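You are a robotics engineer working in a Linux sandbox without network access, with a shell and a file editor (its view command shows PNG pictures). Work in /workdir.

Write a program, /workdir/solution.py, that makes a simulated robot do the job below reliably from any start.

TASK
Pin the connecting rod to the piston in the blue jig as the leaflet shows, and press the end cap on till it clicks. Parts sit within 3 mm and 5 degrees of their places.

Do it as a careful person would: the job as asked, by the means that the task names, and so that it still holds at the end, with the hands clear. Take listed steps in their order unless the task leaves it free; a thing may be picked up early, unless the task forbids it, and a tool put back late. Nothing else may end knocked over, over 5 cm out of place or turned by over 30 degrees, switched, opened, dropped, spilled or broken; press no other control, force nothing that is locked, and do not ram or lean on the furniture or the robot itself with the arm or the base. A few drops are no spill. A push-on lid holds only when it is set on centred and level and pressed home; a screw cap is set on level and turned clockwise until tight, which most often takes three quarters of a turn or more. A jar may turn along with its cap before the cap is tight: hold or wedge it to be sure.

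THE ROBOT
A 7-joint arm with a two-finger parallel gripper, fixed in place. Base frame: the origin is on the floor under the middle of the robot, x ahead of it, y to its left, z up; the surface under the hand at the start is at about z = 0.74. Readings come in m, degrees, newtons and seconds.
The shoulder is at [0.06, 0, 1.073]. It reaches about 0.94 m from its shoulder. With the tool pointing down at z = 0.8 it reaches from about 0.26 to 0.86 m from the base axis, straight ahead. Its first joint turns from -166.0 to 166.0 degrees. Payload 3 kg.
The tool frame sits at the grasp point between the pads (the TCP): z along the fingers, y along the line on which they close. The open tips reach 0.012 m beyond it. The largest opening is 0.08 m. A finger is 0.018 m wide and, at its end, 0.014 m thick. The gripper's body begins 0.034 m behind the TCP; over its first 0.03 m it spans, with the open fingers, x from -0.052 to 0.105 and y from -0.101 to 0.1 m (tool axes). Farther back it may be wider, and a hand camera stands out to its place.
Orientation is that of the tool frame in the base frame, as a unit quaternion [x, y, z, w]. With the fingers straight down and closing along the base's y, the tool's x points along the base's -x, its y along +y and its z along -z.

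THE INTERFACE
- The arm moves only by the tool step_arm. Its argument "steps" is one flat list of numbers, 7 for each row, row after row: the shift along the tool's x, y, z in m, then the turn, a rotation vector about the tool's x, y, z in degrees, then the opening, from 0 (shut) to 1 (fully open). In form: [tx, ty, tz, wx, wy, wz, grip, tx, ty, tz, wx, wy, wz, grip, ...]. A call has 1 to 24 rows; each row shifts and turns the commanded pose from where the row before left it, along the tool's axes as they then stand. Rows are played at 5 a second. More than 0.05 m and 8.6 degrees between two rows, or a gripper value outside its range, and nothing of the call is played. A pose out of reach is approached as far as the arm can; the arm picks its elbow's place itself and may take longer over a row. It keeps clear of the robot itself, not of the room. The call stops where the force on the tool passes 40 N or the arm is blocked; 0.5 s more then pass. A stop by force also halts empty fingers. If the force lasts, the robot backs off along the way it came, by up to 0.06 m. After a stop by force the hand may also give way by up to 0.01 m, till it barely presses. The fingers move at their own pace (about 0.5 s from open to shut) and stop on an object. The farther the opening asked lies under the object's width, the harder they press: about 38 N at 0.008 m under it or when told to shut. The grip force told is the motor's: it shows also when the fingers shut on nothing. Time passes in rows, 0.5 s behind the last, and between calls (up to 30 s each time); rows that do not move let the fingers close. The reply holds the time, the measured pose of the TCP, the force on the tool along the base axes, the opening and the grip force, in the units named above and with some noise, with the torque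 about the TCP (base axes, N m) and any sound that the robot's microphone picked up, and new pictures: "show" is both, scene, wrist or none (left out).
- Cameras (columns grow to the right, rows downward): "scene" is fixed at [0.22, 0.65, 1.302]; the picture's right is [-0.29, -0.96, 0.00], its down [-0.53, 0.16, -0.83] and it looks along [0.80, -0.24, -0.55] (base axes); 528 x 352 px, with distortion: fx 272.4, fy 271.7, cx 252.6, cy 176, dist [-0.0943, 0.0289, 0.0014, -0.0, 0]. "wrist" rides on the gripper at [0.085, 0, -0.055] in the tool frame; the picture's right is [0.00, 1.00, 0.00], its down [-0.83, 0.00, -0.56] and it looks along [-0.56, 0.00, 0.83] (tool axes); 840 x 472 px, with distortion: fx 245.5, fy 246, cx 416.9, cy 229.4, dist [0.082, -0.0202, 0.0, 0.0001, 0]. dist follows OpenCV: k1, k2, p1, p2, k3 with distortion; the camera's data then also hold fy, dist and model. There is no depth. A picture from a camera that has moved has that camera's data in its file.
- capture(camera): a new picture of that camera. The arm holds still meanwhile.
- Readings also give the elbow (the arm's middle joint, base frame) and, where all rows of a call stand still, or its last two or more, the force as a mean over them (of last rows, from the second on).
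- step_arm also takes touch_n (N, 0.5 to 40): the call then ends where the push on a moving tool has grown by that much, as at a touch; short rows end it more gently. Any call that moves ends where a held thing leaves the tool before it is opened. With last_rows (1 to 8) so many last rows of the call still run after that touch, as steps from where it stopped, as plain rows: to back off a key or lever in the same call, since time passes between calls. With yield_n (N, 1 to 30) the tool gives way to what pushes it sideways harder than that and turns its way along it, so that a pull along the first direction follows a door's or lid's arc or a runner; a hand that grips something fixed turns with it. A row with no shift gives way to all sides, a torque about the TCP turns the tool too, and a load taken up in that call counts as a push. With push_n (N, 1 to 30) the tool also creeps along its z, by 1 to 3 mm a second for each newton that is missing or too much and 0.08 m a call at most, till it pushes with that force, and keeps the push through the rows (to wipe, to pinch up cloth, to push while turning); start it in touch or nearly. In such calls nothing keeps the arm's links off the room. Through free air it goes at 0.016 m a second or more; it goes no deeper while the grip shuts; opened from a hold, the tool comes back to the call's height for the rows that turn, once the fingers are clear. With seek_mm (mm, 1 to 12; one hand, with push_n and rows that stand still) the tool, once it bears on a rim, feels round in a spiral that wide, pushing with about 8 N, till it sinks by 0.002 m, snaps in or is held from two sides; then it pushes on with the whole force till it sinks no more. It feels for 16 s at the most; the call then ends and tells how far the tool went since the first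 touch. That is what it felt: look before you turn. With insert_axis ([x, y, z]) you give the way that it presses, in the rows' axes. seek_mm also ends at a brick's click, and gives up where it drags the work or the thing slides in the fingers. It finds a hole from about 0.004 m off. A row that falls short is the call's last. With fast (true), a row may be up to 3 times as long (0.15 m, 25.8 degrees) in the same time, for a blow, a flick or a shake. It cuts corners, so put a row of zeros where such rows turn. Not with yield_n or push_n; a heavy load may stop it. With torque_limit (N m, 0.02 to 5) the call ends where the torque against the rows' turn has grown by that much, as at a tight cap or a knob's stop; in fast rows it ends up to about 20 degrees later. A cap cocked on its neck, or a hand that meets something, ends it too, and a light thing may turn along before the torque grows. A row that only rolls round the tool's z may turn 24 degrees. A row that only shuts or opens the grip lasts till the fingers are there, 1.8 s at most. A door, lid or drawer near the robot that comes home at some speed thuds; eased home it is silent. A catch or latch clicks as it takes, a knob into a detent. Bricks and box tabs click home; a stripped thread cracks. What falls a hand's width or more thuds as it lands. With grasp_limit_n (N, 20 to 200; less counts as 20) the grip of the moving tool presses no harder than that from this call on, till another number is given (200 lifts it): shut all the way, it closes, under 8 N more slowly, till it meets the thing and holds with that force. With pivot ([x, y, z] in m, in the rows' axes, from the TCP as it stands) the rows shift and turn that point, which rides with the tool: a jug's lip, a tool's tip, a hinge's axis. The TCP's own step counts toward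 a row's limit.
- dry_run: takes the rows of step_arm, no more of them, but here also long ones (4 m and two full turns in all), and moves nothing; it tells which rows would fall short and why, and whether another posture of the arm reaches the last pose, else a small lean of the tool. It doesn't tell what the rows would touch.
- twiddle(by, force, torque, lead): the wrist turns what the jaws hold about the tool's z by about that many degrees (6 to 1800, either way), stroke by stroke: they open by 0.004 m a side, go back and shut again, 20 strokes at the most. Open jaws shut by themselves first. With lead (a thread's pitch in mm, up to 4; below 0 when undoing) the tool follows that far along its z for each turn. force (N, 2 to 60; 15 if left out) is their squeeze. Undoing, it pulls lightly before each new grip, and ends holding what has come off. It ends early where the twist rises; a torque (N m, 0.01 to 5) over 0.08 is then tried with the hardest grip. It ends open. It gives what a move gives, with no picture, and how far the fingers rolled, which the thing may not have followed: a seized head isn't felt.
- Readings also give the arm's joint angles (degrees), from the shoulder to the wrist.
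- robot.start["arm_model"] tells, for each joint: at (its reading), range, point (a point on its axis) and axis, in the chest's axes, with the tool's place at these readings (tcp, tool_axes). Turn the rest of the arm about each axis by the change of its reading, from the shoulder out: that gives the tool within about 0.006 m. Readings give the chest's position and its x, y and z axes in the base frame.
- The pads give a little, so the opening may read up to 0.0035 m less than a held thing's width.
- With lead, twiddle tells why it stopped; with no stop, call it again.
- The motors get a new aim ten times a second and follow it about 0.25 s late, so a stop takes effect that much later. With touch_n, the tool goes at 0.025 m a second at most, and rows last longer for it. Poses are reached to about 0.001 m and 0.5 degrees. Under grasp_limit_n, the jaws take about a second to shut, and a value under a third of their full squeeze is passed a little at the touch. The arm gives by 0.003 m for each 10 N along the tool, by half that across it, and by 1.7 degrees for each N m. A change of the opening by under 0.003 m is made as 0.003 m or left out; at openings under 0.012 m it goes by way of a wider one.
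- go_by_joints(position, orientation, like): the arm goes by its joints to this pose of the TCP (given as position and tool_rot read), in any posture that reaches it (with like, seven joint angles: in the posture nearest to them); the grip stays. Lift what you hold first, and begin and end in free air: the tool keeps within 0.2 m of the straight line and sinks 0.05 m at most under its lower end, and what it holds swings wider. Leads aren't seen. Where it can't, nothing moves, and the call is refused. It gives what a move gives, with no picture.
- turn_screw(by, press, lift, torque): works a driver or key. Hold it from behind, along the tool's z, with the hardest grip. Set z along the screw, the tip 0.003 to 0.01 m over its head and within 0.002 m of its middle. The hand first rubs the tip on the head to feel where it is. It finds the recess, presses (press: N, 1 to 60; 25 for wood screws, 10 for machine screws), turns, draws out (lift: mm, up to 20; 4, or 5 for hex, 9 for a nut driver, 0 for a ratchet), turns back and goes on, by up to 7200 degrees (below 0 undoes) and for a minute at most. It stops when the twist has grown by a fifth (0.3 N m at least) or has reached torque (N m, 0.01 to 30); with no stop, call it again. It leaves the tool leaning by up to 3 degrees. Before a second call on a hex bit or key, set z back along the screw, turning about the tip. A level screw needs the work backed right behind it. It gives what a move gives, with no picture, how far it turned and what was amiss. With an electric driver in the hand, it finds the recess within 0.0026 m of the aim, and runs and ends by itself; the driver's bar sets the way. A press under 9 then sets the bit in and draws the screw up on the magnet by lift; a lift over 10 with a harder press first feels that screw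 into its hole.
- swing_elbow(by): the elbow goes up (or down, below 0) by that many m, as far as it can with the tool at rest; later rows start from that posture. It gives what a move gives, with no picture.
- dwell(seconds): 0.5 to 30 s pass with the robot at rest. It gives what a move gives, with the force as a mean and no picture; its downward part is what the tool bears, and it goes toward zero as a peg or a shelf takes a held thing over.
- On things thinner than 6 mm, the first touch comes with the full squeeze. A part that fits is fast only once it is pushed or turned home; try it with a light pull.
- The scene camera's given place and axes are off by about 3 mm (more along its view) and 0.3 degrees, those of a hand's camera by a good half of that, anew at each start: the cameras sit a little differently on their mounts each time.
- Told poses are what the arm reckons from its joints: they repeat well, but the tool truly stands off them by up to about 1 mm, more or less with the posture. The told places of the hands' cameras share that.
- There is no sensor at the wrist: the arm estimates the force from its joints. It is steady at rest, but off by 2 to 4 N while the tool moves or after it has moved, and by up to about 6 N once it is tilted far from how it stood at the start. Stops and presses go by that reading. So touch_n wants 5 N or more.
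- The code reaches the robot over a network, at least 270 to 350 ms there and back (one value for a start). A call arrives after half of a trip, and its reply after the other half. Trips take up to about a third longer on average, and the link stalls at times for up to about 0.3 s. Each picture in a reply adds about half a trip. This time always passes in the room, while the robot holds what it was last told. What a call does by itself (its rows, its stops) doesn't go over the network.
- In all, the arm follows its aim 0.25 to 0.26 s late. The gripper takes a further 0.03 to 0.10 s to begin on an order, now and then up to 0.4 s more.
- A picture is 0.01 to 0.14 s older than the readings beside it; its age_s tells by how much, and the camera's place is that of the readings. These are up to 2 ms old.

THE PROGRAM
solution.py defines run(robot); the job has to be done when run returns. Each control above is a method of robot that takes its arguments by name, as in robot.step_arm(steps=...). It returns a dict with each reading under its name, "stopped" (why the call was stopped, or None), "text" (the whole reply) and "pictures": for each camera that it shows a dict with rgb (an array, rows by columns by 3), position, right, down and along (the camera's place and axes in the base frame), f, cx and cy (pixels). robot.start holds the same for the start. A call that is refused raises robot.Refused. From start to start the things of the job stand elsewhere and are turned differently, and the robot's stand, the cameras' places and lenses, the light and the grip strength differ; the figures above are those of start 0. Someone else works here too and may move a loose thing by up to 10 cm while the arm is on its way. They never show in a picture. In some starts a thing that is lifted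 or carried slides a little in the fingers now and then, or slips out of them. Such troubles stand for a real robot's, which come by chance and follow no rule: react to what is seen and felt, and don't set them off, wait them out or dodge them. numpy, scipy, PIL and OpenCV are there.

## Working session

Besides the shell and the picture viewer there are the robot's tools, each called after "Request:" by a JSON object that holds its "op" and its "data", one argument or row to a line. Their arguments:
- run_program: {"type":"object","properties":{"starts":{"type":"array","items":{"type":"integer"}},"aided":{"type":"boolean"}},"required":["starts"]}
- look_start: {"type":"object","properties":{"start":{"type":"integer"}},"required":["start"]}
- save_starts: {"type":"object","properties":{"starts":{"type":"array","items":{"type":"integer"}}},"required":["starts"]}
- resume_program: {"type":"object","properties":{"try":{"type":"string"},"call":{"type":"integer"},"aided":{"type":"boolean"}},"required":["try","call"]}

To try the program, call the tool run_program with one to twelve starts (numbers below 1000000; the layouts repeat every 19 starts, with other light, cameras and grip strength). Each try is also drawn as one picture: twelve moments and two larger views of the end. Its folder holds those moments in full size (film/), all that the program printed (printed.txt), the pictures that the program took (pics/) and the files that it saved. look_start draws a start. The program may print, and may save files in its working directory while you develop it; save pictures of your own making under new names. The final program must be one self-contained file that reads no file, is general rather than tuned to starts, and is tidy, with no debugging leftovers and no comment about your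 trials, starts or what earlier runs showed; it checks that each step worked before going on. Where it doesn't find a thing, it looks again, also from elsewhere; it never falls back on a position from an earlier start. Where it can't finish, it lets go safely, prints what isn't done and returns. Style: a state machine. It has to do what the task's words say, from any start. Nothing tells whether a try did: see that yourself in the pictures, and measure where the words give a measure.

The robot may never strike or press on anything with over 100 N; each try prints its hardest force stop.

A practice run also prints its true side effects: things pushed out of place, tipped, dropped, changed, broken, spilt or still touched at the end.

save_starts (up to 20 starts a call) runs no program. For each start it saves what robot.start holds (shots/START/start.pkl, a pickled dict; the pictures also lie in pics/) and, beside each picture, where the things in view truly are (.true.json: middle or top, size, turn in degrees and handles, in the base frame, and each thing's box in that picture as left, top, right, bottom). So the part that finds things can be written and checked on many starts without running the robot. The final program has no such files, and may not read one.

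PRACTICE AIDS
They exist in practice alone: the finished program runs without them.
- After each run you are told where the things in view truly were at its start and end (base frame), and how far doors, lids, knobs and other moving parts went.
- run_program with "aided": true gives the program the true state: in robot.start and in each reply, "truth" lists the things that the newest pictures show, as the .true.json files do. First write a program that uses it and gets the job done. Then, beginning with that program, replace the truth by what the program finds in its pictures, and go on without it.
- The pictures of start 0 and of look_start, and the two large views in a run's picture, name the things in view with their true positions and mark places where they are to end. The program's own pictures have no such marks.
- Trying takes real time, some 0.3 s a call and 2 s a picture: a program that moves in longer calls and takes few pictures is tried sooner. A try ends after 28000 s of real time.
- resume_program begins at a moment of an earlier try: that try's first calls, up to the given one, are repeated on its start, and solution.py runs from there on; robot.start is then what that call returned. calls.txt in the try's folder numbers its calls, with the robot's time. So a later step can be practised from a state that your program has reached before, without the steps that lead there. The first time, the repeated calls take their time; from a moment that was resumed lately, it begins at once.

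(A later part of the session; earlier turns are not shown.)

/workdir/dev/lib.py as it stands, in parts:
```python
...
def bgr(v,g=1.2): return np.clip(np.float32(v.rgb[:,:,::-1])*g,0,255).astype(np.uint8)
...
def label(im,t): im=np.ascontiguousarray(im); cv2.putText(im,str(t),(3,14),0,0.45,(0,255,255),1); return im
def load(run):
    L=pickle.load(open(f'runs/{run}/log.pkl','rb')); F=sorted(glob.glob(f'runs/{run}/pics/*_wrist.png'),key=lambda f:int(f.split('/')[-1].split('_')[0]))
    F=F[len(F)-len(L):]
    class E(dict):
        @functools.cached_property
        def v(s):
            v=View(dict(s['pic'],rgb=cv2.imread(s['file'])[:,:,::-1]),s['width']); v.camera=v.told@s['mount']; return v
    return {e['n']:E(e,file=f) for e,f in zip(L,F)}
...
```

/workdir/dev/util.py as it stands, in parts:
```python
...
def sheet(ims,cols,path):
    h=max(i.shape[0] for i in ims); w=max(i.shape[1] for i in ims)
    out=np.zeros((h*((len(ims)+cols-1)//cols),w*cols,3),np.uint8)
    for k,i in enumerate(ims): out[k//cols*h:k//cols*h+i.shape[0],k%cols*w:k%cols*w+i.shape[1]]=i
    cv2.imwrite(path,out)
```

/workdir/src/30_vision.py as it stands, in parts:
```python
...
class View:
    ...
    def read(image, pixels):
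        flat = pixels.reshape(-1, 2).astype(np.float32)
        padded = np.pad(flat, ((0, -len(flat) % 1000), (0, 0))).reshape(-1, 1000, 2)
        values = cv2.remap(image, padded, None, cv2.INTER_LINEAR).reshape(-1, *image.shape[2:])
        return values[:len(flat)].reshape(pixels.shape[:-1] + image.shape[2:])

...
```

```bash
cd /workdir && cat src/35_find.py; cat dev/lib.py dev/fake.py dev/sub.py dev/tr.sh dev/debug.py dev/extra_d4.py dev/extra_r.py
```

```text
# ---------------------------------------------------------------- finding things

GREEN, BLUE, BRASS, BROWN, METAL, STEEL, BRIGHT = range(7)


def grid(frame, half_x, half_y, cell):
    xs, ys = np.meshgrid(np.arange(-half_x, half_x, cell), np.arange(-half_y, half_y, cell))
    return apply(frame, np.dstack([xs, ys, np.zeros_like(xs)]))


def jig_candidates(views, bench_z):
    """Poses of blue plates with a pale middle that lie on green, the likeliest first."""
    cell = 5 * MM
    points = grid(pose((0, 0, bench_z + 12 * MM)), 1.05, 1.05, cell)
    maps = []
    for view in views:
        pixels = view.project(points)
        blue, green, bright, metal = (view.colour(pixels, which) * view.read(view.open, pixels)
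                                      for which in (BLUE, GREEN, BRIGHT, METAL))
        maps.append([blue, green, bright * metal])
    scores, yaws = [], range(0, 180, 6)
    for yaw in yaws:
        u, v, _ = np.abs(grid(turn(Z, -yaw), 32.5 * cell, 32.5 * cell, cell) / MM).transpose(2, 0, 1)
        plate, middle, round_it = (u < 117) & (v < 50), (u < 95) & (v < 25), (u < 145) & (v < 80)
        kernels = [np.float32(k / k.sum()) for k in (plate & ~middle, round_it & ~plate, middle)]
        scores.append(sum(np.prod([cv2.filter2D(m, -1, k) for m, k in zip(trio, kernels)], axis=0) for trio in maps))
    scores = np.array(scores)
    return [pose(points[at] - 12 * MM * Z) @ turn(Z, yaws[scores[:, at[0], at[1]].argmax()])
            for at in peaks(scores.max(axis=0), 0.08, 20, 3)]


def peaks(scores, least, apart, count):
    scores, found = scores.astype(np.float32), []
    while len(found) < count and scores.max() > least:
        row, column = np.unravel_index(scores.argmax(), scores.shape)
        found.append((row, column))
        cv2.circle(scores, (int(column), int(row)), apart, 0.0, -1)
    return found


def fit_jig(views, rough):
    starts = [rough @ shift_mm(x, y) @ turn(Z, yaw) for yaw in (0, 180) for x in (-8, 8) for y in (-6, 6)]
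    return best_fit(views, JIG, starts, usual=RESTING, reaches=(14, 10, 7, 5, 3, 2))


def find_leaflet(views, facing):
    """The leaflet stands behind the jig: pale inside its lower edge, with bench green round it."""
    ys, slope = np.linspace(-195, 195, 14), np.array([134, 0, 264]) / 296
    inside = [d * slope + (0, y, 0) for y in ys for d in (5, 20)]
    inside += [d * slope + (0, y, 0) for y in (-205, 205, -190, 190) for d in (15, 40, 65, 90)]
    outside = [(-d, y, 0) for y in ys for d in (8, 25)]
    outside += [(-10, y, 0) for y in (-230, 230)] + [d * slope + (0, y, 0) for y in (-222, 222) for d in (5, 20, 35)]
    points = np.array(inside + outside) * MM
    wanted = np.r_[np.zeros(len(inside)), np.ones(len(outside))]

    def best(frames):
        placed = np.array([apply(frame, points) for frame in frames])
        score = 0
        for view in views:
            pixels = view.project(placed)
            right = 1 - 2 * np.abs(view.colour(pixels, GREEN) - wanted)
            score = score + np.c_[(right * view.read(view.open, pixels)).sum(1), view.read(view.open, pixels).sum(1)]
        merit = score[:, 0] / (score[:, 1] + 40)
        return frames[merit.argmax()], merit.max()

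    frame, _ = best([facing @ shift_mm(x, y) @ turn(Z, yaw)
                     for x in range(80, 400, 12) for y in range(-400, 400, 20) for yaw in range(-24, 25, 4)])
    return best([frame @ shift_mm(x, y) @ turn(Z, yaw)
                 for x in range(-16, 17, 2) for y in range(-30, 31, 3) for yaw in range(-4, 5)])


def resting(shape, attitude):
    """The attitude raised so that the shape just touches the plane z = 0."""
    return moved(attitude, -apply(attitude, shape.vertices)[:, 2].min() * Z)


def rests(shape, attitudes, yaws):
    return [turn(Z, yaw) @ resting(shape, attitude) for attitude in attitudes for yaw in yaws]


UPRIGHT = np.eye(4)
PISTON_LYING = turn(Y, -9.7)
ALL_ROUND, HALF_ROUND = range(0, 360, 12), range(0, 180, 12)
RESTS = {
    'piston': rests(PISTON, [PISTON_LYING, turn(Y, -28), turn(Y, 12), turn(Y, 28)]
                    + [turn(X, roll) for roll in (40, 65, 90, 115, 140)], ALL_ROUND)
    + rests(PISTON, [turn(Y, 90), turn(Y, -90)], HALF_ROUND),
    'rod': rests(ROD, [shift_mm(-x) for x in (0, 29, 58, 88)] + [turn(Y, 5.5) @ turn(X, 90)], range(0, 360, 6)),
    'pin': rests(PIN, [UPRIGHT], [0]) + rests(PIN, [turn(Y, 90)], HALF_ROUND),
    'cap': rests(CAP, [UPRIGHT, turn(Y, 180)], [0]) + rests(CAP, [turn(Y, 49), turn(Y, 90)], range(0, 360, 20)),
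}
ASKEW = {
    'piston': [turn(Z, yaw) @ shift_mm(z=27) @ turn(Y, pitch) @ turn(X, roll) @ shift_mm(-5)
               for yaw in range(0, 360, 15) for pitch in range(-45, 46, 15) for roll in range(0, 180, 20)],
    'rod': [turn(Z, yaw) @ shift_mm(z=8) @ turn(Y, pitch) @ shift_mm(-x)
            for yaw in range(0, 360, 8) for x, pitch in ((0, 20), (0, -20), (44, 18), (44, -18), (88, -20))]
    + [turn(Z, yaw) @ shift_mm(z=19) @ turn(Y, pitch) @ turn(X, roll)
       for yaw in range(0, 360, 8) for pitch in (-22, -8, 5, 16, 28) for roll in (45, 90, 135)],
    'pin': rests(PIN, [turn(Y, 65), turn(Y, 35)], range(0, 360, 20)),
    'cap': rests(CAP, [turn(Y, 25), turn(Y, 150)], range(0, 360, 30)),
}
COLOUR = {'piston': METAL, 'rod': BROWN, 'pin': METAL, 'cap': BRASS}
USUAL_COLOUR_SHARE = {'piston': 0.8, 'rod': 0.5, 'pin': 0.25, 'cap': 0.7}
SPAN = {'piston': 0.018, 'rod': 0.015, 'pin': 0.006, 'cap': 0.006}
BLOBS_MM = {'piston': [(24, 26)], 'rod': [(20, 14)], 'pin': [(7, 34), (7, 10)], 'cap': [(8, 8), (8, 36)]}
JIG_FITTINGS = Shape([corners / MM for corners in JIG.corners[1:]]
                     + [turned([(6, 12), (6, 13)], x, y, 12) for x in (-106.6, 106.6) for y in (-39, 39)],
                     spacing_mm=50)


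def spots(views, name, bench, area, count=4):
    """Places on the bench where the views show an unexplained blob of the part's colour and size."""
    cell, found = 2 * MM, []
    masks = []
    for view in views:
        mask = view.open.copy()
        for other, place in bench.places.items():
            if other != name and (name != 'cap' or other in ('leaflet', 'rod')):
                mask *= 1 - view.cover(JIG_FITTINGS if other == 'jig' else SHAPES[other], place, 2)
        masks.append(mask)
    for radius, height in BLOBS_MM[name]:
        points = grid(moved(area[0], height * MM * Z), *area[1:], cell)
        colour, seen = 0, 0
        for view, mask in zip(views, masks):
            pixels = view.project(points)
            weight = view.read(mask, pixels) * np.minimum(1, (0.4 / np.linalg.norm(points - view.eye, axis=2)) ** 4)
            colour, seen = colour + weight * view.colour(pixels, COLOUR[name]), seen + weight
        half = round(1.8 * radius * MM / cell)
        reach = np.linalg.norm(grid(UPRIGHT, half + 0.5, half + 0.5, 1.0)[..., :2] + 0.5, axis=2) * cell / MM / radius
        inside, around = (cv2.filter2D(colour, -1, kernel / kernel.sum())
                          / (cv2.filter2D(seen, -1, kernel / kernel.sum()) + 0.15)
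                          for kernel in (reach < 1, (reach > 1.3) & (reach < 1.8)))
        scores = inside - around
        found += [(scores[at], points[at] - height * MM * Z) for at in peaks(scores, 0.12, 2 * half, count)]
    return [point for _, point in sorted(found, key=lambda item: -item[0])[:count]]


def guesses(views, name, spot, span, attitudes):
    """The ways of lying near a spot, each with how well its edges and colour suit the views; the best first."""
    shape = SHAPES[name]
    step = 3 * MM if name in ('piston', 'rod') else 2 * MM
    shifts = grid(UPRIGHT, span + step / 2, span + step / 2, step).reshape(-1, 3)
    middles = [corners.mean(axis=0) for corners in shape.corners]
    inner = np.vstack([0.8 * c[::1 + len(c) // 14] + 0.2 * m for c, m in zip(shape.corners, middles)])
    ranked = []
    for rest in attitudes:
        frame, edges, length, colour, seen = moved(rest, spot), 0, 0, 0, 0
        for view in views:
            eye = apply(inverse(frame), view.eye)
            index = np.flatnonzero(shape.facing(eye))[::2]
            index = index[~shape.hides(shape.points[index], eye)]
            points = apply(frame, shape.points[index])
            pixels = view.project(points)
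            along = view.project(points + shape.lengths[index, None] * shape.tangents[index] @ frame[:3, :3].T) - pixels
            bins = np.round(np.arctan2(along[:, 0], -along[:, 1]) * 8 / np.pi).astype(int) % 8
            slide = (view.project(frame[:3, 3] + shifts) - view.project(frame[:3, 3]))[:, None]
            u, v = np.clip(pixels + slide, 0, view.size - 1).round().astype(int).transpose(2, 0, 1)
            weight = np.linalg.norm(along, axis=1) * view.read(view.open, pixels + slide)
            spread = max(1, round(0.45 * step * view.focal[0] / np.linalg.norm(view.eye - spot)))
            edges = edges + (view.edge_maps(spread)[bins, v, u] / 255 * weight).sum(axis=1)
            length = length + weight.sum(axis=1)
            pixels = view.project(apply(frame, inner)) + slide
            colour = colour + (view.colour(pixels, COLOUR[name]) * view.read(view.open, pixels)).sum(axis=1)
            seen = seen + view.read(view.open, pixels).sum(axis=1)
        standing_pin = name == 'pin' and abs(rest[2, 2]) > 0.9
        score = edges / (length + 20) + 0.5 * (0.6 if standing_pin else colour / (seen + 3))
        ranked.append((score.max(), moved(frame, shifts[score.argmax()])))
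    return sorted(ranked, key=lambda item: -item[0])


def best_views(views, point, count):
    """The nearest views that show a point."""
    around = point + 0.012 * np.array([X, -X, Y, -Y, Z, -Z])
    showing = [view for view in views if view.shows(around) > 0.6]
    return sorted(showing, key=lambda view: np.linalg.norm(view.eye - point))[:count]


def colour_shares(views, name, place, colour):
    """The shares of a colour inside a part's outline and just outside it."""
    totals = np.zeros((2, 2))
    for view in views:
        inside = view.cover(SHAPES[name], place)
        around = cv2.dilate(inside, np.ones((9, 9), np.uint8)) - inside
        totals += [(cv2.sumElems(mask * view.colours[colour])[0] / 255, cv2.sumElems(mask)[0])
                   for mask in (inside * view.open, around * view.open)]
    return totals[:, 0] / (totals[:, 1] + 1)


NEAR_MISSES = {
    'piston': [shift_mm(x) for x in (-4, 4)] + [turn(X, roll) for roll in range(18, 180, 18)]
    + [turn(axis, degrees) for axis in (Y, Z) for degrees in (-8, 8)]
    + [shift_mm(10) @ turn(Z, 180) @ turn(Y, pitch) for pitch in (-18, 0, 18)],
    'rod': [shift_mm(x, 0, z) for x, z in ((-4, 0), (4, 0), (0, -3), (0, 3))]
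    + [turn(Y, -6), turn(Y, 6), turn(X, -12), turn(X, 12)]
    + [shift_mm(x) @ turn(Z, yaw) @ shift_mm(-x) for x in (0, 88) for yaw in (-3.5, 3.5)],
    'pin': [shift_mm(y=-2), shift_mm(y=2), shift_mm(z=-3), shift_mm(z=3), turn(X, -8), turn(X, 8)],
    'cap': [shift_mm(z=-2), shift_mm(z=2)],
}
Sighting = collections.namedtuple('Sighting', 'place quality score merit')


def sight(views, name, start, usual, bench):
    """Fits a part. Its score ranks rival poses; its merit tells how far the part is there at all.

    The highlights on a fallen pin pass for edges, so its outline by colour is fitted as well.
    """
    outlines = [view.outlines(METAL) for view in views if name == 'pin' and abs(start[2, 2]) < 0.9]
    place, quality = fit(views + outlines, SHAPES[name], start, usual, others=bench.others(name))
    inside, around = colour_shares(views, name, place, COLOUR[name])
    hollow = ('piston',) if name == 'rod' else ()
    sunk_mm = max(0.0, -1 - bench.room(SHAPES[name], place, (name, *hollow), berth=0) / MM)
    merit = (quality + 0.5 * max(0.0, inside - around - 0.5)) * min(1.0, inside / USUAL_COLOUR_SHARE[name])
    merit *= min(1.0, max(view.shows(apply(place, SHAPES[name].probes)) for view in views) / 0.7)
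    return Sighting(place, quality, quality + 0.6 * (inside - around) - 0.03 * sunk_mm, merit * (sunk_mm < 4))


def polish(views, name, frames, bench):
    """The best fit from these poses, and from the poses that are easily taken for it."""
    def sighting(start):
        square = name in ('pin', 'cap') and not 0.05 < abs(start[2, 2]) < 0.99
        return sight(views, name, start, SQUARE if square else FREE, bench)

    def best_of(starts):
        return max(map(sighting, starts), key=lambda item: item.score)

    best = best_of(frames)
    for _ in range(3):
        other = best_of([best.place @ miss for miss in NEAR_MISSES[name]])
        if other.score < best.score + 0.02:
            break
        best = other
    if name == 'cap':
        # A cap on its head has an upright cap's outline and the stem's edges besides.
        best = max(best, sighting(best.place @ shift_mm(z=4.3) @ turn(X, 180)),
                   key=lambda item: item.quality * (1.25 if item.place[2, 2] < -0.7 else 1))
    return best


def recognise(views, name, spot, span, bench):
    """The best matches for a part that rests near a spot, or leans on something there."""
    views = best_views(views, spot + 0.02 * Z, 3)
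    crowded = bench.apart(spot[None], name)[0] < np.abs(SHAPES[name].vertices).max() + span
    return [polish(views, name, [frame for _, frame in guesses(views, name, spot, span, attitudes)[:6]], bench)
            for attitudes in [RESTS[name], ASKEW[name]][:1 + crowded] if views]


def perch(name, point, bench):
    """Where a part would come to rest under a point."""
    return bench.support(point, BLOBS_MM[name][0][0] * MM, name)


def recognise_again(views, name, expected, bench):
    """Sightings of a part at and round the pose in which it is expected."""
    found = [polish(views, name, [expected], bench)] if views else []
    for spot in np.unique([bench.below(expected[:3, 3]), perch(name, expected[:3, 3], bench)], axis=0):
        found += recognise(views, name, spot, 0.012, bench)
    return found


def recognise_perched(views, name, bench):
    """The best matches for a part that has fallen onto the jig or the nest."""
    span, radius = SPAN[name] + 2 * MM, BLOBS_MM[name][0][0] * MM
    ball = radius * (Z + 0.55 * np.array(box(*[(-1, 0, 1)] * 3)))
    colour, count = {'piston': (STEEL, 2), 'rod': (BROWN, 12), 'pin': (METAL, 200), 'cap': (BRASS, 6)}[name]

    def tint(spot):
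        near = best_views(views, spot + radius * Z, 4)
        return sum(view.colour(view.project(spot + ball), colour).mean() for view in near) / (len(near) + 0.5)

    points = [point for fixture in ('jig', 'nest') for point in grid(
        bench.places[fixture], *SHAPES[fixture].high[:2] + span / 2, min(2 * span, 0.016)).reshape(-1, 3)]
    ranked, attitudes = [], RESTS[name] + ASKEW[name]
    for spot in sorted((perch(name, point, bench) for point in points), key=tint)[-count:]:
        near = best_views(views, spot + radius * Z, 3)
        if tint(spot) > 0.15:
            ranked += [(*guess, near) for guess in guesses(near, name, spot, span, attitudes)[:max(2, 24 // count)]]
    clear = (item for item in sorted(ranked, key=lambda item: -item[0])
< truncated lines 278-283 >
... first."""
    sightings = recognise_perched(views, name, bench) if fallen else []
    for spot in spots(views, name, bench, (bench.facing, 0.4, 0.55)):
        sightings += recognise(views, name, spot, SPAN[name], bench)
    found = sorted((item for item in sightings if item.merit > 0.25), key=lambda item: -item.merit)
    return [item for rank, item in enumerate(found) if item.merit > 0.6 * found[0].merit
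            and all(gap(item.place, other.place) > 0.015 for other in found[:rank])]


def measure_held(view, name, holds):
    """The pose of a part in the hand, given its earlier ones. It counts as slid only if the picture shows that."""
    shape, tool = SHAPES[name], view.tool
    twisting, depth_mm = (2.0, 2.5) if name in ('piston', 'rod') else (0.5, 0.6)
    still, quality = best_fit([view], shape, [tool @ hold for hold in holds], axes=tool,
                              usual=freedom((0.7, 0.4, 0.5), (twisting, 2, twisting)))
    slides = [*itertools.product((0,), (0, -10, 10, -22, 22), (0, 2.5, 5, 8)), (-3, 0, 0), (3, 0, 0)]
    if quality < 0.45:
        slides += itertools.product(range(-12, 13, 6), range(-72, 73, 12), (0, 5, 10))
    starts = [raised(tool @ shift_mm(x) @ turn(Y, pitch) @ holds[-1], -drop) for x, pitch, drop in slides]
    slid, rival = best_fit([view], shape, starts, axes=tool @ turn(Y, -52),
                           usual=freedom((2.5, 0.4, depth_mm), (twisting, 8, twisting)))
    apart_px = view.project(apply(slid, shape.probes)) - view.project(apply(still, shape.probes))
    if rival > max(quality + 0.1, 0.5) and np.linalg.norm(apart_px, axis=1).mean() > 2:
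        return inverse(tool) @ slid, rival
    return inverse(tool) @ still, quality


def rim_steps(view, frame, radius_mm):
    """The step in brightness outward across a circle, from -1 to 1, for each small shift and all round it."""
    shifts = grid(UPRIGHT, 0.95 * MM, 0.95 * MM, 0.15 * MM).reshape(-1, 1, 3)
    inner, outer = (view.read(view.light, view.project(apply(frame, shifts + np.c_[ring, np.zeros(len(ring))] * MM)))
                    for ring in (circle(radius_mm - 0.3, 36), circle(radius_mm + 0.3, 36)))
    return np.clip((outer - inner) / 0.2, -1, 1)


def circlip_sign(view, piston):
    """Above 0 if the mouth on the piston's z side shows the circlip's two rims, below 0 if the open chamfer's."""
    def rim(radius_mm, height_mm):
        return np.abs(rim_steps(view, piston @ shift_mm(z=height_mm), radius_mm)).mean(axis=1)

    circlip = rim(7.2, 20.6) + rim(5.7, 20.5) - rim(6.45, 20.5) - rim(8.25, 21.1)
    chamfer = rim(7.2, 19.9) + rim(8.25, 21.1) - rim(6.2, 20.5) - rim(9.2, 21.1)
    return circlip.max() - chamfer.max()


def pin_end(views, piston):
    """The height in mm over the piston's axis at which the pin's dark hole shows best, and how well."""
    def merit(height_mm):
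        frame = piston @ shift_mm(z=height_mm)
        return np.mean([rim_steps(view, frame, 3.9).mean(axis=1) for view in views], axis=0).max()

    heights = np.arange(12, 54, 0.5)
    merits = np.array([merit(height) for height in heights])
    return heights[merits > merits.max() - 0.03].mean(), merits.max()
import sys,glob,pickle,time; sys.path.insert(0,'dev')
from util import sheet
for _f in sorted(glob.glob('src/[1-4]*.py')): exec(compile(open(_f).read(),_f,'exec'))
np.set_printoptions(suppress=True,precision=4,linewidth=200)
def data(run):
    log,T,jig,mount,leaf=pickle.load(open(f'runs/{run}/data.pkl','rb')); V={}
    for tag,pic,tool,w in log:
        v=View(pic,w); v.camera=v.told@mount; V.setdefault(tag,[]).append(v)
    return V,T,jig,leaf
def bgr(v,g=1.2): return np.clip(np.float32(v.rgb[:,:,::-1])*g,0,255).astype(np.uint8)
def draw(v,shape,frame,size=300,pad=12,others=()):
    m=Match(v,shape,frame,2,others); uv=v.project(apply(frame,m.points))
    if len(uv)==0: return np.zeros((9,9,3),np.uint8)
    lo=np.maximum(uv.min(0)-pad,0).astype(int); hi=np.minimum(uv.max(0)+pad,v.size).astype(int); k=size/max(hi-lo)
    im=cv2.resize(bgr(v,1.3)[lo[1]:hi[1],lo[0]:hi[0]],None,fx=k,fy=k,interpolation=cv2.INTER_CUBIC)
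    for p,o,s in zip(uv,m.offsets,m.strengths):
        cv2.circle(im,tuple(((p-lo+.5)*k-.5).round().astype(int)),1,(0,255,0) if abs(o)<0.7 and s>0.5 else (0,0,255),-1)
    return im
def label(im,t): im=np.ascontiguousarray(im); cv2.putText(im,str(t),(3,14),0,0.45,(0,255,255),1); return im
def load(run):
    L=pickle.load(open(f'runs/{run}/log.pkl','rb')); F=sorted(glob.glob(f'runs/{run}/pics/*_wrist.png'),key=lambda f:int(f.split('/')[-1].split('_')[0]))
    F=F[len(F)-len(L):]
    class E(dict):
        def v(s):
            v=View(dict(s['pic'],rgb=cv2.imread(s['file'])[:,:,::-1]),s['width']); v.camera=v.told@s['mount']; return v
    return {e['n']:E(e,file=f) for e,f in zip(L,F)}
def show(run,ns,cols=2,scale=0.85,crop=None):
    L=load(run); ims=[]
    for n in ns:
        im=bgr(L[n].v)
        if crop: im=im[crop[1]:crop[3],crop[0]:crop[2]]
        ims.append(label(cv2.resize(im,None,fx=scale,fy=scale,interpolation=cv2.INTER_CUBIC),f"{n} {L[n]['state']}"))
    sheet(ims,cols,'pics/a.png')
def six(f): return np.r_[f[:3, 3] / MM, np.degrees(rotation_vector(f))].round(2)
class FakeArm(Arm):
    def __init__(s): s.shoulder=np.array([0.06,0,1.073])
    def rehearse(s,st): return True
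def planner(e):
    b=Bench(e['places']['jig'][2,3]); b.places.update(e['places']); jig=b.places['jig']
    o=heading(jig[:3,3]); b.facing=pose(jig[:3,3])@turn(Z,o+wrap(2*(heading(jig[:3,1])-o))/2)
    return Planner(FakeArm(),b)
def tell(pl,name,m,t0):
    place=pl.bench.places[name]; t=m.goal@inverse(place)@m.grip.tool; hold=inverse(m.grip.tool)@place
    sl=lambda t: round(tool_lean(t)*np.sign(t[2,0]))
    print(name,'tilt',round(angle_between(place[:3,2],Z)),'->','JIG' if m.into_jig else 'aside',round(angle_between(m.goal[:3,2],Z)),'leans',sl(m.grip.tool),sl(t),'yaws',round(tool_yaw(m.grip.tool)),round(tool_yaw(t)),'hold',(apply(hold,(0,0,0.0021 if name=='cap' else 0))/MM).round(1),'open',round(m.opening/MM),'t',round(time.time()-t0,1))
def sub(f,a,b):
    f={'g':'src/10_geometry.py','m':'src/20_models.py','v':'src/30_vision.py','f':'src/35_find.py','o':'src/40_motion.py','p':'src/45_plan.py','j':'src/50_job.py'}.get(f,f)
    s=open(f).read(); assert s.count(a)==1,(f,s.count(a),a); open(f,'w').write(s.replace(a,b))
#!/bin/bash
# tr.sh run from_pattern [lines]
awk -v p="$2" '$0~p{f=1} f' runs/$1/trace.txt | grep -v "^\[check_last\|piston q\|descent err\|^    sight\|^\[recover" | sed 's/array(\[\([^]]*\)\])/(\1)/g; s/; the commanded pose is now the measured one//; s/  */ /g' | cut -c1-190 | head -${3:-70}


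# ======== development hooks (never part of the final file)
import pickle, time, traceback, re
np.set_printoptions(suppress=True, precision=2, linewidth=200)
NM = dict(piston='piston', rod='connecting rod', pin='piston pin', cap='end cap')
LOG, TRUTH, STATE, LINES = [], {}, [''], []
_print = print
def print(*a): LINES.append(' '.join(map(str, a)))
def six(f): return np.r_[f[:3, 3] / MM, np.degrees(rotation_vector(f))].round(2)
class Spy:
    def __init__(self, robot):
        self.r, self.start, self.Refused, self.n = robot, robot.start, robot.Refused, 0
        if 'RESUME' in globals():
            base = pickle.load(open('/workdir/dev/start.pkl', 'rb')) if False else {}
            r = robot.step_arm(steps=[0, 0, 0, 0, 0, 0, 1.0], show='both')
            self.start = {**robot.start, **r}
            self.start.setdefault('arm_model', dict(point=[None, [0.06, 0, 0]]))
    def __getattr__(self, name):
        def call(**k):
            self.n += 1; out = getattr(self.r, name)(**k)
            for t in out.get('truth') or []: TRUTH[t['name']] = t
            if name != 'capture' and name != 'dry_run':
                extra = {a: b for a, b in out.items() if a not in ('stopped','text','time_s','position','tool_rot','ft_force','torque','grip_width','grasp_force','joint angles','elbow','chest position','chest axes','pictures','truth','mean force') and not a.startswith(('joints allow','stopped in','stops so'))}
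                if out['stopped'] or extra or (len(k) > 1 and k.get('touch_n') not in (8, 12)):
                    print(f"    #{self.n} t={out['time_s']}", {a: b for a, b in k.items() if a != 'steps'}, 'STOP' if out['stopped'] else '', re.sub('the force on the tool changed.*', 'touch', out['stopped'] or ''), out['position'], out['ft_force'], out['grip_width'], extra or '')
            if name == 'dry_run' and 'every row' not in out['text']: print('    dry', out['text'][:160])
            self.last = out
            return out
        return call
def _look(self):
    reply = self.robot.capture(camera='wrist'); picture = reply['pictures']['wrist']
    view = View(picture, self.width); view.camera = view.told @ self.mount
    self.offset = (self.offset + view.tool[:3, 3] - self.reading['position']) / 2
    LOG.append(dict(n=self.robot.n, state=STATE[0], pic={k: v for k, v in picture.items() if k != 'rgb'}, tool=self.tool, aim=self.aim, width=self.width, mount=self.mount, places=dict(JOB[0].places), load=JOB[0].hand.load, hold=JOB[0].hand.hold, truth=dict(TRUTH), joints=self.reading['joint angles']))
    return view
Arm.look = _look
JOB = [None]
_step = Job.step
def step(self, state):
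    part = (PARTS + ('',))[self.done]
    STATE[0] = state.__name__ + ':' + part
    t = time.process_time(); print(f"[{STATE[0]}] #{self.robot.n} t={self.arm.reading['time_s']}", *([self.arm.reading['joint angles']] if abs(self.arm.reading['joint angles'][2])>60 else []))
    out = _step(self, state)
    if time.process_time() - t > 6: print('    cpu', round(time.process_time() - t, 1))
    if state.__name__ == 'calibrate_camera' and 'jig' in self.places: print('    mount', six(self.arm.mount), 'jig', six(self.places['jig']), 'leaflet' in self.places)
    if state.__name__ in ('find_parts', 'locate', 'find_circlip'):
        for n in PARTS[self.done:] if state.__name__ == 'find_parts' else [part]:
            if n in self.places: print('    ', n, self.middle(n) / MM, 'tilt', round(angle_between(self.places[n][:3, 2], Z), 1), 'yaw', round(heading(self.places[n][:3, 0])), *(['err', (self.middle(n) - TRUTH[NM[n]]['centre']) / MM, TRUTH[NM[n]]['tilt']] if NM[n] in TRUTH else []))
    if state.__name__ == 'choose_grip' and out == self.pick:
        m = self.move; t = m.goal @ inverse(self.places[self.part]) @ m.grip.tool
        print('    move', 'JIG' if m.into_jig else 'aside', 'open', round(m.opening / MM), 'w', round(m.grip.width / MM), 'pick yaw/lean', round(tool_yaw(m.grip.tool)), round(tool_lean(m.grip.tool)), 'goal', t[:3, 3] / MM, round(tool_yaw(t)), round(tool_lean(t)))
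    if state.__name__ in ('check_piston', 'check_rod', 'check_pin', 'check_cap'):
        n = state.__name__[6:]
        if n in self.places: print('    off seat', six(inverse(self.planner.seat(n)) @ self.places[n]), '->', out.__name__)
    return out
Job.step = step
_mh = measure_held
def measure_held(view, name, holds):
    out = _mh(view, name, holds); hold = holds[-1]
    ch = np.r_[(out[0] - hold)[:3, 3] / MM, np.degrees(rotation_vector(out[0] @ inverse(hold)))]
    print('    held', f'#{JOB[0].robot.n}', 'q', round(out[1], 2), 'at', out[0][:3, 3] / MM, 'SLID' if np.abs(ch[:3]).max() > 1.5 or np.abs(ch[3:]).max() > 3 else 'change', ch, 'w', round(view.opening / MM, 1), *(['| vs seat', six(inverse(JOB[0].planner.seat(name)) @ view.tool @ out[0])] if gap(JOB[0].planner.seat(name), view.tool @ out[0]) < 0.06 else []))
    return out
def _tell(name, fmt=lambda o: np.round(o, 2), when=lambda: True):
    f = globals()[name]
    def g(*a, **k):
        out = f(*a, **k)
        if when(): print('   ', name, fmt(out))
        return out
    globals()[name] = g
_tell('circlip_sign'); _tell('pin_end')
_tell('recognise_again', lambda o: [np.round(i[1:], 2) for i in o])
_tell('sight', lambda o: np.round(o[1:], 2), lambda: STATE[0].startswith('pick'))
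_tell('colour_shares', when=lambda: STATE[0].startswith('check_cap'))
_tell('leads', lambda o: [(p.place[:3, 3] / MM).round() for p in o], lambda: JOB[0].robot.n > 40)
_tr = Hand.travel
def travel(self, goal):
    if self.load: print('    route', [(apply(inverse(self.bench.facing), s[:3, 3]) / MM).round().tolist() + [round(tool_yaw(s))] for s in [self.arm.aim] + (self.route(goal) or [])])
    _tr(self, goal)
Hand.travel = travel
_de = Arm.descend
def descend(self, goal):
    out = _de(self, goal); print('    descent error', (self.tool - goal)[:3, 3] / MM, 'aim', (self.tool - self.aim)[:3, 3] / MM); return out
Arm.descend = descend
_feed = Job.feed
def feed(self, *a):
    out = _feed(self, *a); print('    short', round(out, 2)); return out
Job.feed = feed
_vw = Job.view_work
def view_work(self):
    out = _vw(self); print('    piston q', out[1]); return out
Job.view_work = view_work
exec(EXTRA)
def run(robot):
    JOB[0] = Job(Spy(robot))
    try:
        JOB[0].run()
    except Exception:
        print(traceback.format_exc())
    pickle.dump(LOG, open('log.pkl', 'wb'))
    open('trace.txt', 'w').write('\n'.join(LINES) + '\n')
    _print(' '.join(l[1:l.index(':')].replace('check_', 'c_') for l in LINES if l.startswith('[') and re.match(r'\[(lay|set|ins|pus|pre|rec|sur|sli|nud)', l)))
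    import resource; _print('peak MB', resource.getrusage(resource.RUSAGE_SELF).ru_maxrss // 1024, 'cpu', round(time.process_time()))
    _print('\n'.join(re.sub(r'a move was cut short .stopped in row \d+: the held thing left the tool.*', 'SLIP', l)[:130] for l in LINES if not l.startswith((' ', '[')))[-1200:])
DROP = ['pin', 'pin', 'cap', 'cap']; SPAN_OF_DROP = (0.35, 0.97)
RNG = np.random.default_rng(int(time.time() * 1000) % 100000)
_follow = Arm.follow
def follow(self, stations, step=0.04):
    job = JOB[0]; name = job.hand.load
    if name in DROP and step == 0.025 and job.move.into_jig and STATE[0].startswith(('lay', 'ins', 'set_cap')):
        DROP.remove(name); poses = self.path(stations, step)
        k = int(RNG.uniform(*SPAN_OF_DROP) * len(poses)); first = max(0, k - 15)
        if first: self.play(poses[:first])
        chunk = poses[first:k + 2]; rows = self.rows(chunk)
        for i in range(k - first, len(chunk)): rows[7 * i + 6] = min(1.0, (self.width + 0.012) / 0.08)
        self.reading = self.robot.step_arm(steps=rows); self.aim = chunk[-1]; self.grip(0)
        print('DROPPED', name, k, 'of', len(poses), 'at', (inverse(job.places['jig']) @ poses[k])[:3, 3] / MM)
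        raise Trouble('dropped on purpose')
    _follow(self, stations, step)
Arm.follow = follow
_jc = jig_candidates
def jig_candidates(views, z):
    return [] if len(views) == 2 else _jc(views, z)
RESUME = 1
_cc = Job.calibrate_camera
def calibrate_camera(self):
    _cc(self); self.done = RESUME; self.handled = set(PARTS[:RESUME + 1])
    for n in PARTS[:RESUME]: self.places[n] = self.planner.seat(n)
    return self.find_parts
Job.calibrate_camera = calibrate_camera
```

```bash
cd /workdir && ls runs | tail -8; ls runs/031_start60; for s in 60 63; do echo == $s; dev/tr.sh 031_start$s 'DROPPED cap' 40; done
```

```text
030_start58
030_start59
031_start60
031_start61
031_start62
031_start63
031_start64
031_start67
calls.txt
film
film.png
log.pkl
pics
printed.txt
solution.py
trace.txt
== 60
DROPPED cap 9 of 12 at [26.27 10.11 87.77]
set_cap: dropped on purpose
[check_pin:cap] #380 t=752.4
 pin_end [15.75 1. ]
 off seat [-0. 0. -0.85 0. 0. 0. ] -> locate
[locate:cap] #384 t=757.6
 recognise_again [( 0. , -0.11, 0. ), (0.72, 0.57, 0. ), (0.26, 0.11, 0. ), (0.53, 0.53, 0. ), (0.4, 0.4, 0. )]
 leads []
[locate:cap] #388 t=762.2
[survey:cap] #388 t=762.2
[find_parts:cap] #408 t=799.6
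 leads [(614., 137., 776.)]
 cpu 6.5
 cap [613.51 136.88 776.49] tilt 0.1 yaw -4 err [ 0.51 -1.12 0.49] 0
[locate:cap] #408 t=799.6
 recognise_again [(0.91, 1.43, 1.1 ), ( 0. , -0.01, 0. ), ( 0. , -0.02, 0. ), (0.9 , 1.42, 1.08), (0.91, 1.44, 1.1 )]
 cap [613.41 136.99 776.64] tilt 0.4 yaw -60 err [ 0.41 -1.01 0.64] 0
[choose_grip:cap] #412 t=812.0
choose_grip: there is no room to grip the cap
 cpu 152.7
[check_pin:cap] #415 t=847.4
 pin_end [15.5 1. ]
 off seat [ 0. -0. -1.1 0. 0. 0. ] -> locate
[locate:cap] #419 t=851.0
 recognise_again [(0.86, 1.38, 1.05), ( 0. , -0.03, 0. ), ( 0. , -0.03, 0. ), (0.88, 1.4 , 1.06), (0.88, 1.4 , 1.06)]
 cap [613.49 137. 776.75] tilt 0.5 yaw -120 err [ 0.49 -1. 0.75] 0
[choose_grip:cap] #423 t=855.5
choose_grip: there is no room to grip the cap
 cpu 144.6
[check_pin:cap] #426 t=890.9
 pin_end [15.75 1. ]
 off seat [ 0. -0. -0.85 0. 0. 0. ] -> locate
[locate:cap] #430 t=894.4
 recognise_again [(0.89, 1.41, 1.08), ( 0. , -0.03, 0. ), ( 0. , -0.03, 0. ), (0.9 , 1.42, 1.08), (0.91, 1.43, 1.1 )]
 cap [613.33 136.86 776.92] tilt 0.7 yaw -61 err [ 0.33 -1.14 0.92] 0
[choose_grip:cap] #434 t=899.0
choose_grip: there is no room to grip the cap
 cpu 159.3
[check_pin:cap] #437 t=934.4
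 pin_end [15.75 1. ]
== 63
DROPPED cap 7 of 16 at [-13.39 -73.45 82.35]
set_cap: dropped on purpose
[check_pin:cap] #403 t=809.2
 pin_end [15.5 1. ]
 off seat [-0. -0. -1.1 0. 0. 0. ] -> locate
[locate:cap] #407 t=813.3
 recognise_again [(0.17, 0.17, 0. ), (0.32, 0.3 , 0. ), (0.25, 0.25, 0. )]
 leads [(656., 8., 744.)]
 cap [655.55 8.35 744.35] tilt 0.0 yaw -2 err [-0.45 -0.65 -0.65] 0
[locate:cap] #411 t=818.2
 recognise_again [(0.75, 1.3 , 0.96), (0.77, 1.32, 0.98), (0.76, 1.31, 0.97)]
 cap [655.77 8.2 744.4 ] tilt 0.0 yaw -2 err [-0.23 -0.8 -0.6 ] 0
[choose_grip:cap] #415 t=824.9
 move JIG open 41 w 19 pick yaw/lean 0 0 goal [585.25 128.74 814.06] 90 0
[pick:cap] #417 t=824.9
[lift:cap] #424 t=838.3
 held #426 q 0.78 at [ 0.11 0.12 10.43] change [-0.01 0.12 -0.16 -0.03 -0.27 0. ] w 17.5
[set_cap:cap] #426 t=840.2
 route [[74.0, -72.0, 49.0, 0], [74.0, -72.0, 75.0, 0], [-26.0, -72.0, 75.0, 0], [3.0, 49.0, 90.0, 90]]
DROPPED cap 9 of 22 at [-54.21 25.02 77.44]
set_cap: dropped on purpose
[check_pin:cap] #431 t=851.6
 pin_end [16. 1.]
 off seat [ 0. -0. -0.6 0. 0. 0. ] -> locate
[locate:cap] #435 t=855.3
 recognise_again [(0.46, 0.31, 0. ), (0.66, 0.61, 0. ), (0.69, 0.6 , 0. ), (0.28, 0.32, 0.14), (0.36, 0.46, 0.19)]
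 leads []
[locate:cap] #439 t=863.1
[survey:cap] #439 t=863.1
[find_parts:cap] #459 t=902.4
 leads [(551., 20., 761.)]
 cpu 6.1
 cap [550.27 20.54 761.02] tilt 90.2 yaw -35 err [ 0.27 -1.46 0.02] 90
[locate:cap] #459 t=902.4
 recognise_again [(0.76, 1.2 , 0.88), (0.63, 0.73, 0. ), (0.35, 0.53, 0. ), (0.31, 0.48, 0.15), (0.34, 0.53, 0.16)]
 cap [550.01 20.65 761.89] tilt 90.2 yaw -32 err [ 0.01 -1.35 0.89] 90
[choose_grip:cap] #463 t=915.8
choose_grip: there is no room to grip the cap
 cpu 14.7
[check_pin:cap] #466 t=937.3
```

```bash
cd /workdir && for s in 62 64; do echo == $s; grep -n "DROPPED\|^\[" runs/031_start$s/trace.txt | cut -c1-100 | awk '{printf "%s | ", $0} END{print ""}' | sed 's/ t=[0-9.]*//g' | cut -c1-6000; done
```

```text
== 62
1:[find_jig:piston] #0 | 2:[find_jig:piston] #0 | 3:[find_jig:piston] #2 | 4:[survey:piston] #6 | 5:[calibrate_camera:piston] #26 | 7:[find_parts:piston] #26 | 13:[locate:piston] #26 | 17:[find_circlip:piston] #30 | 20:[choose_grip:piston] #32 | 22:[pick:piston] #33 | 25:[lift:piston] #40 | 27:[lay_piston:piston] #42 | 33:[check_piston:piston] #50 | 37:[locate:rod] #56 | 40:[choose_grip:rod] #60 | 42:[pick:rod] #61 | 45:[lift:rod] #68 | 47:[lay_rod:rod] #70 | 55:[slide_rod:rod] #79 | 58:[check_rod:rod] #87 | 61:[locate:pin] #91 | 64:[choose_grip:pin] #95 | 66:[pick:pin] #96 | 69:[lift:pin] #103 | 71:[insert_pin:pin] #105 | 73:DROPPED pin 4 of 10 at [-33.26  48.48  92.69] | 75:[recover:pin] #107 | 76:[check_last:pin] #110 | 77:[check_rod:pin] #110 | 80:[locate:pin] #114 | 85:[locate:pin] #118 | 88:[choose_grip:pin] #122 | 90:[pick:pin] #123 | 93:[lift:pin] #130 | 95:[set_aside:pin] #132 | 101:[check_last:pin] #140 | 102:[check_rod:pin] #140 | 106:[locate:pin] #146 | 109:[choose_grip:pin] #150 | 111:[pick:pin] #151 | 114:[lift:pin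] #158 | 116:[insert_pin:pin] #160 | 118:DROPPED pin 8 of 10 at [ 47.71  -0.86 109.67] | 120:[recover:pin] #162 | 121:[check_last:pin] #165 | 122:[check_rod:pin] #165 | 125:[locate:pin] #169 | 130:[locate:pin] #173 | 133:[locate:pin] #177 | 134:[survey:pin] #177 | 135:[find_parts:pin] #197 | 141:[locate:pin] #197 | 146:[locate:pin] #201 | 149:[locate:pin] #205 | 150:[survey:pin] #205 | 151:[find_parts:pin] #225 | 157:[locate:pin] #225 | 162:[locate:pin] #229 | 165:[choose_grip:pin] #233 | 168:[recover:pin] #233 | 169:[check_last:pin] #236 | 170:[check_rod:pin] #236 | 173:[locate:pin] #240 | 178:[locate:pin] #244 | 182:[locate:pin] #248 | 187:[locate:pin] #252 | 191:[locate:pin] #256 | 193:[locate:pin] #256 | 194:[survey:pin] #256 | 195:[find_parts:pin] #276 | 201:[locate:pin] #276 | 204:[choose_grip:pin] #280 | 206:[pick:pin] #282 | 209:[lift:pin] #290 | 211:[set_aside:pin] #292 | 217:[check_last:pin] #299 | 218:[check_rod:pin] #299 | 221:[locate:pin] #303 | 224:[choose_grip:pin] #307 | 226:[pick:pin] #308 | 229:[lift:pin] #315 | 231:[insert_pin:pin] #317 | 239:[check_pin:pin] #329 | 243:[locate:cap] #333 | 246:[choose_grip:cap] #337 | 248:[pick:cap] #338 | 251:[lift:cap] #345 | 253:[set_cap:cap] #347 | 255:DROPPED cap 13 of 14 at [47.18 -0.61 91.37] | 257:[recover:cap] #349 | 258:[check_last:cap] #352 | 259:[check_pin:cap] #352 | 263:[check_rod:pin] #356 | 266:[locate:pin] #360 | 271:[locate:pin] #364 | 275:[locate:pin] #368 | 277:[locate:pin] #368 | 278:[survey:pin] #368 | 279:[find_parts:pin] #388 | 284:[locate:pin] #388 | 286:[finish:pin] #388 | 
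== 64
1:[find_jig:piston] #0 | 2:[find_jig:piston] #0 | 3:[survey:piston] #4 | 4:[calibrate_camera:piston] #24 | 6:[find_parts:piston] #24 | 12:[locate:piston] #24 | 15:[find_circlip:piston] #28 | 18:[choose_grip:piston] #30 | 20:[pick:piston] #31 | 23:[lift:piston] #38 | 26:[recover:piston] #39 | 27:[check_last:piston] #42 | 28:[check_piston:piston] #42 | 31:[locate:piston] #46 | 34:[locate:piston] #50 | 37:[find_circlip:piston] #54 | 40:[choose_grip:piston] #56 | 42:[pick:piston] #58 | 45:[lift:piston] #65 | 47:[lay_piston:piston] #67 | 55:[check_piston:piston] #79 | 59:[locate:rod] #85 | 62:[choose_grip:rod] #89 | 64:[pick:rod] #90 | 67:[lift:rod] #97 | 69:[lay_rod:rod] #99 | 73:[recover:rod] #100 | 74:[check_last:rod] #103 | 75:[check_rod:rod] #103 | 78:[check_piston:rod] #107 | 81:[locate:rod] #111 | 86:[locate:rod] #115 | 89:[choose_grip:rod] #119 | 91:[pick:rod] #120 | 94:[lift:rod] #127 | 96:[lay_rod:rod] #129 | 105:[slide_rod:rod] #138 | 108:[check_rod:rod] #146 | 111:[locate:pin] #150 | 114:[choose_grip:pin] #154 | 116:[pick:pin] #155 | 119:[lift:pin] #162 | 121:[insert_pin:pin] #164 | 123:DROPPED pin 5 of 11 at [-37.83 -45.11  94.05] | 125:[recover:pin] #166 | 126:[check_last:pin] #169 | 127:[check_rod:pin] #169 | 130:[locate:pin] #173 | 135:[locate:pin] #177 | 138:[choose_grip:pin] #181 | 140:[pick:pin] #185 | 143:[lift:pin] #193 | 146:[recover:pin] #194 | 147:[check_last:pin] #197 | 148:[check_rod:pin] #197 | 151:[locate:pin] #202 | 154:[choose_grip:pin] #206 | 156:[pick:pin] #207 | 159:[lift:pin] #214 | 161:[insert_pin:pin] #216 | 164:DROPPED pin 6 of 10 at [ 14.75 -25.64 106.74] | 166:[recover:pin] #218 | 167:[check_last:pin] #221 | 168:[check_rod:pin] #221 | 171:[locate:pin] #225 | 175:[locate:pin] #229 | 180:[locate:pin] #233 | 184:[locate:pin] #237 | 185:[survey:pin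] #237 | 186:[find_parts:pin] #257 | 192:[locate:pin] #257 | 197:[locate:pin] #261 | 202:[locate:pin] #265 | 207:[locate:pin] #269 | 212:[locate:pin] #273 | 216:[locate:pin] #277 | 218:[locate:pin] #277 | 219:[survey:pin] #277 | 220:[find_parts:pin] #297 | 226:[locate:pin] #297 | 231:[locate:pin] #301 | 236:[locate:pin] #305 | 241:[locate:pin] #309 | 245:[locate:pin] #313 | 249:[locate:pin] #317 | 253:[locate:pin] #321 | 254:[survey:pin] #321 | 255:[find_parts:pin] #341 | 261:[locate:pin] #341 | 264:[choose_grip:pin] #345 | 266:[nudge:pin] #345 | 269:[check_last:pin] #352 | 270:[check_rod:pin] #352 | 273:[locate:pin] #356 | 276:[choose_grip:pin] #360 | 278:[nudge:pin] #360 | 281:[check_last:pin] #367 | 282:[check_rod:pin] #367 | 285:[locate:pin] #371 | 287:[finish:pin] #371 | 
```

```bash
cd /workdir && cat > dev/x.py <<'E'
exec(open('dev/lib.py').read())
ims=[]
for run,ns in (('031_start60',(410,412)),('031_start63',(461,463))):
    L=load(run)
    for n in ns:
        ims.append(label(bgr(L[n].v)[40:400,150:690],f'{run} {n}'))
sheet(ims,2,'pics/a.png')
E
python dev/x.py
```

```text
(no output)
```

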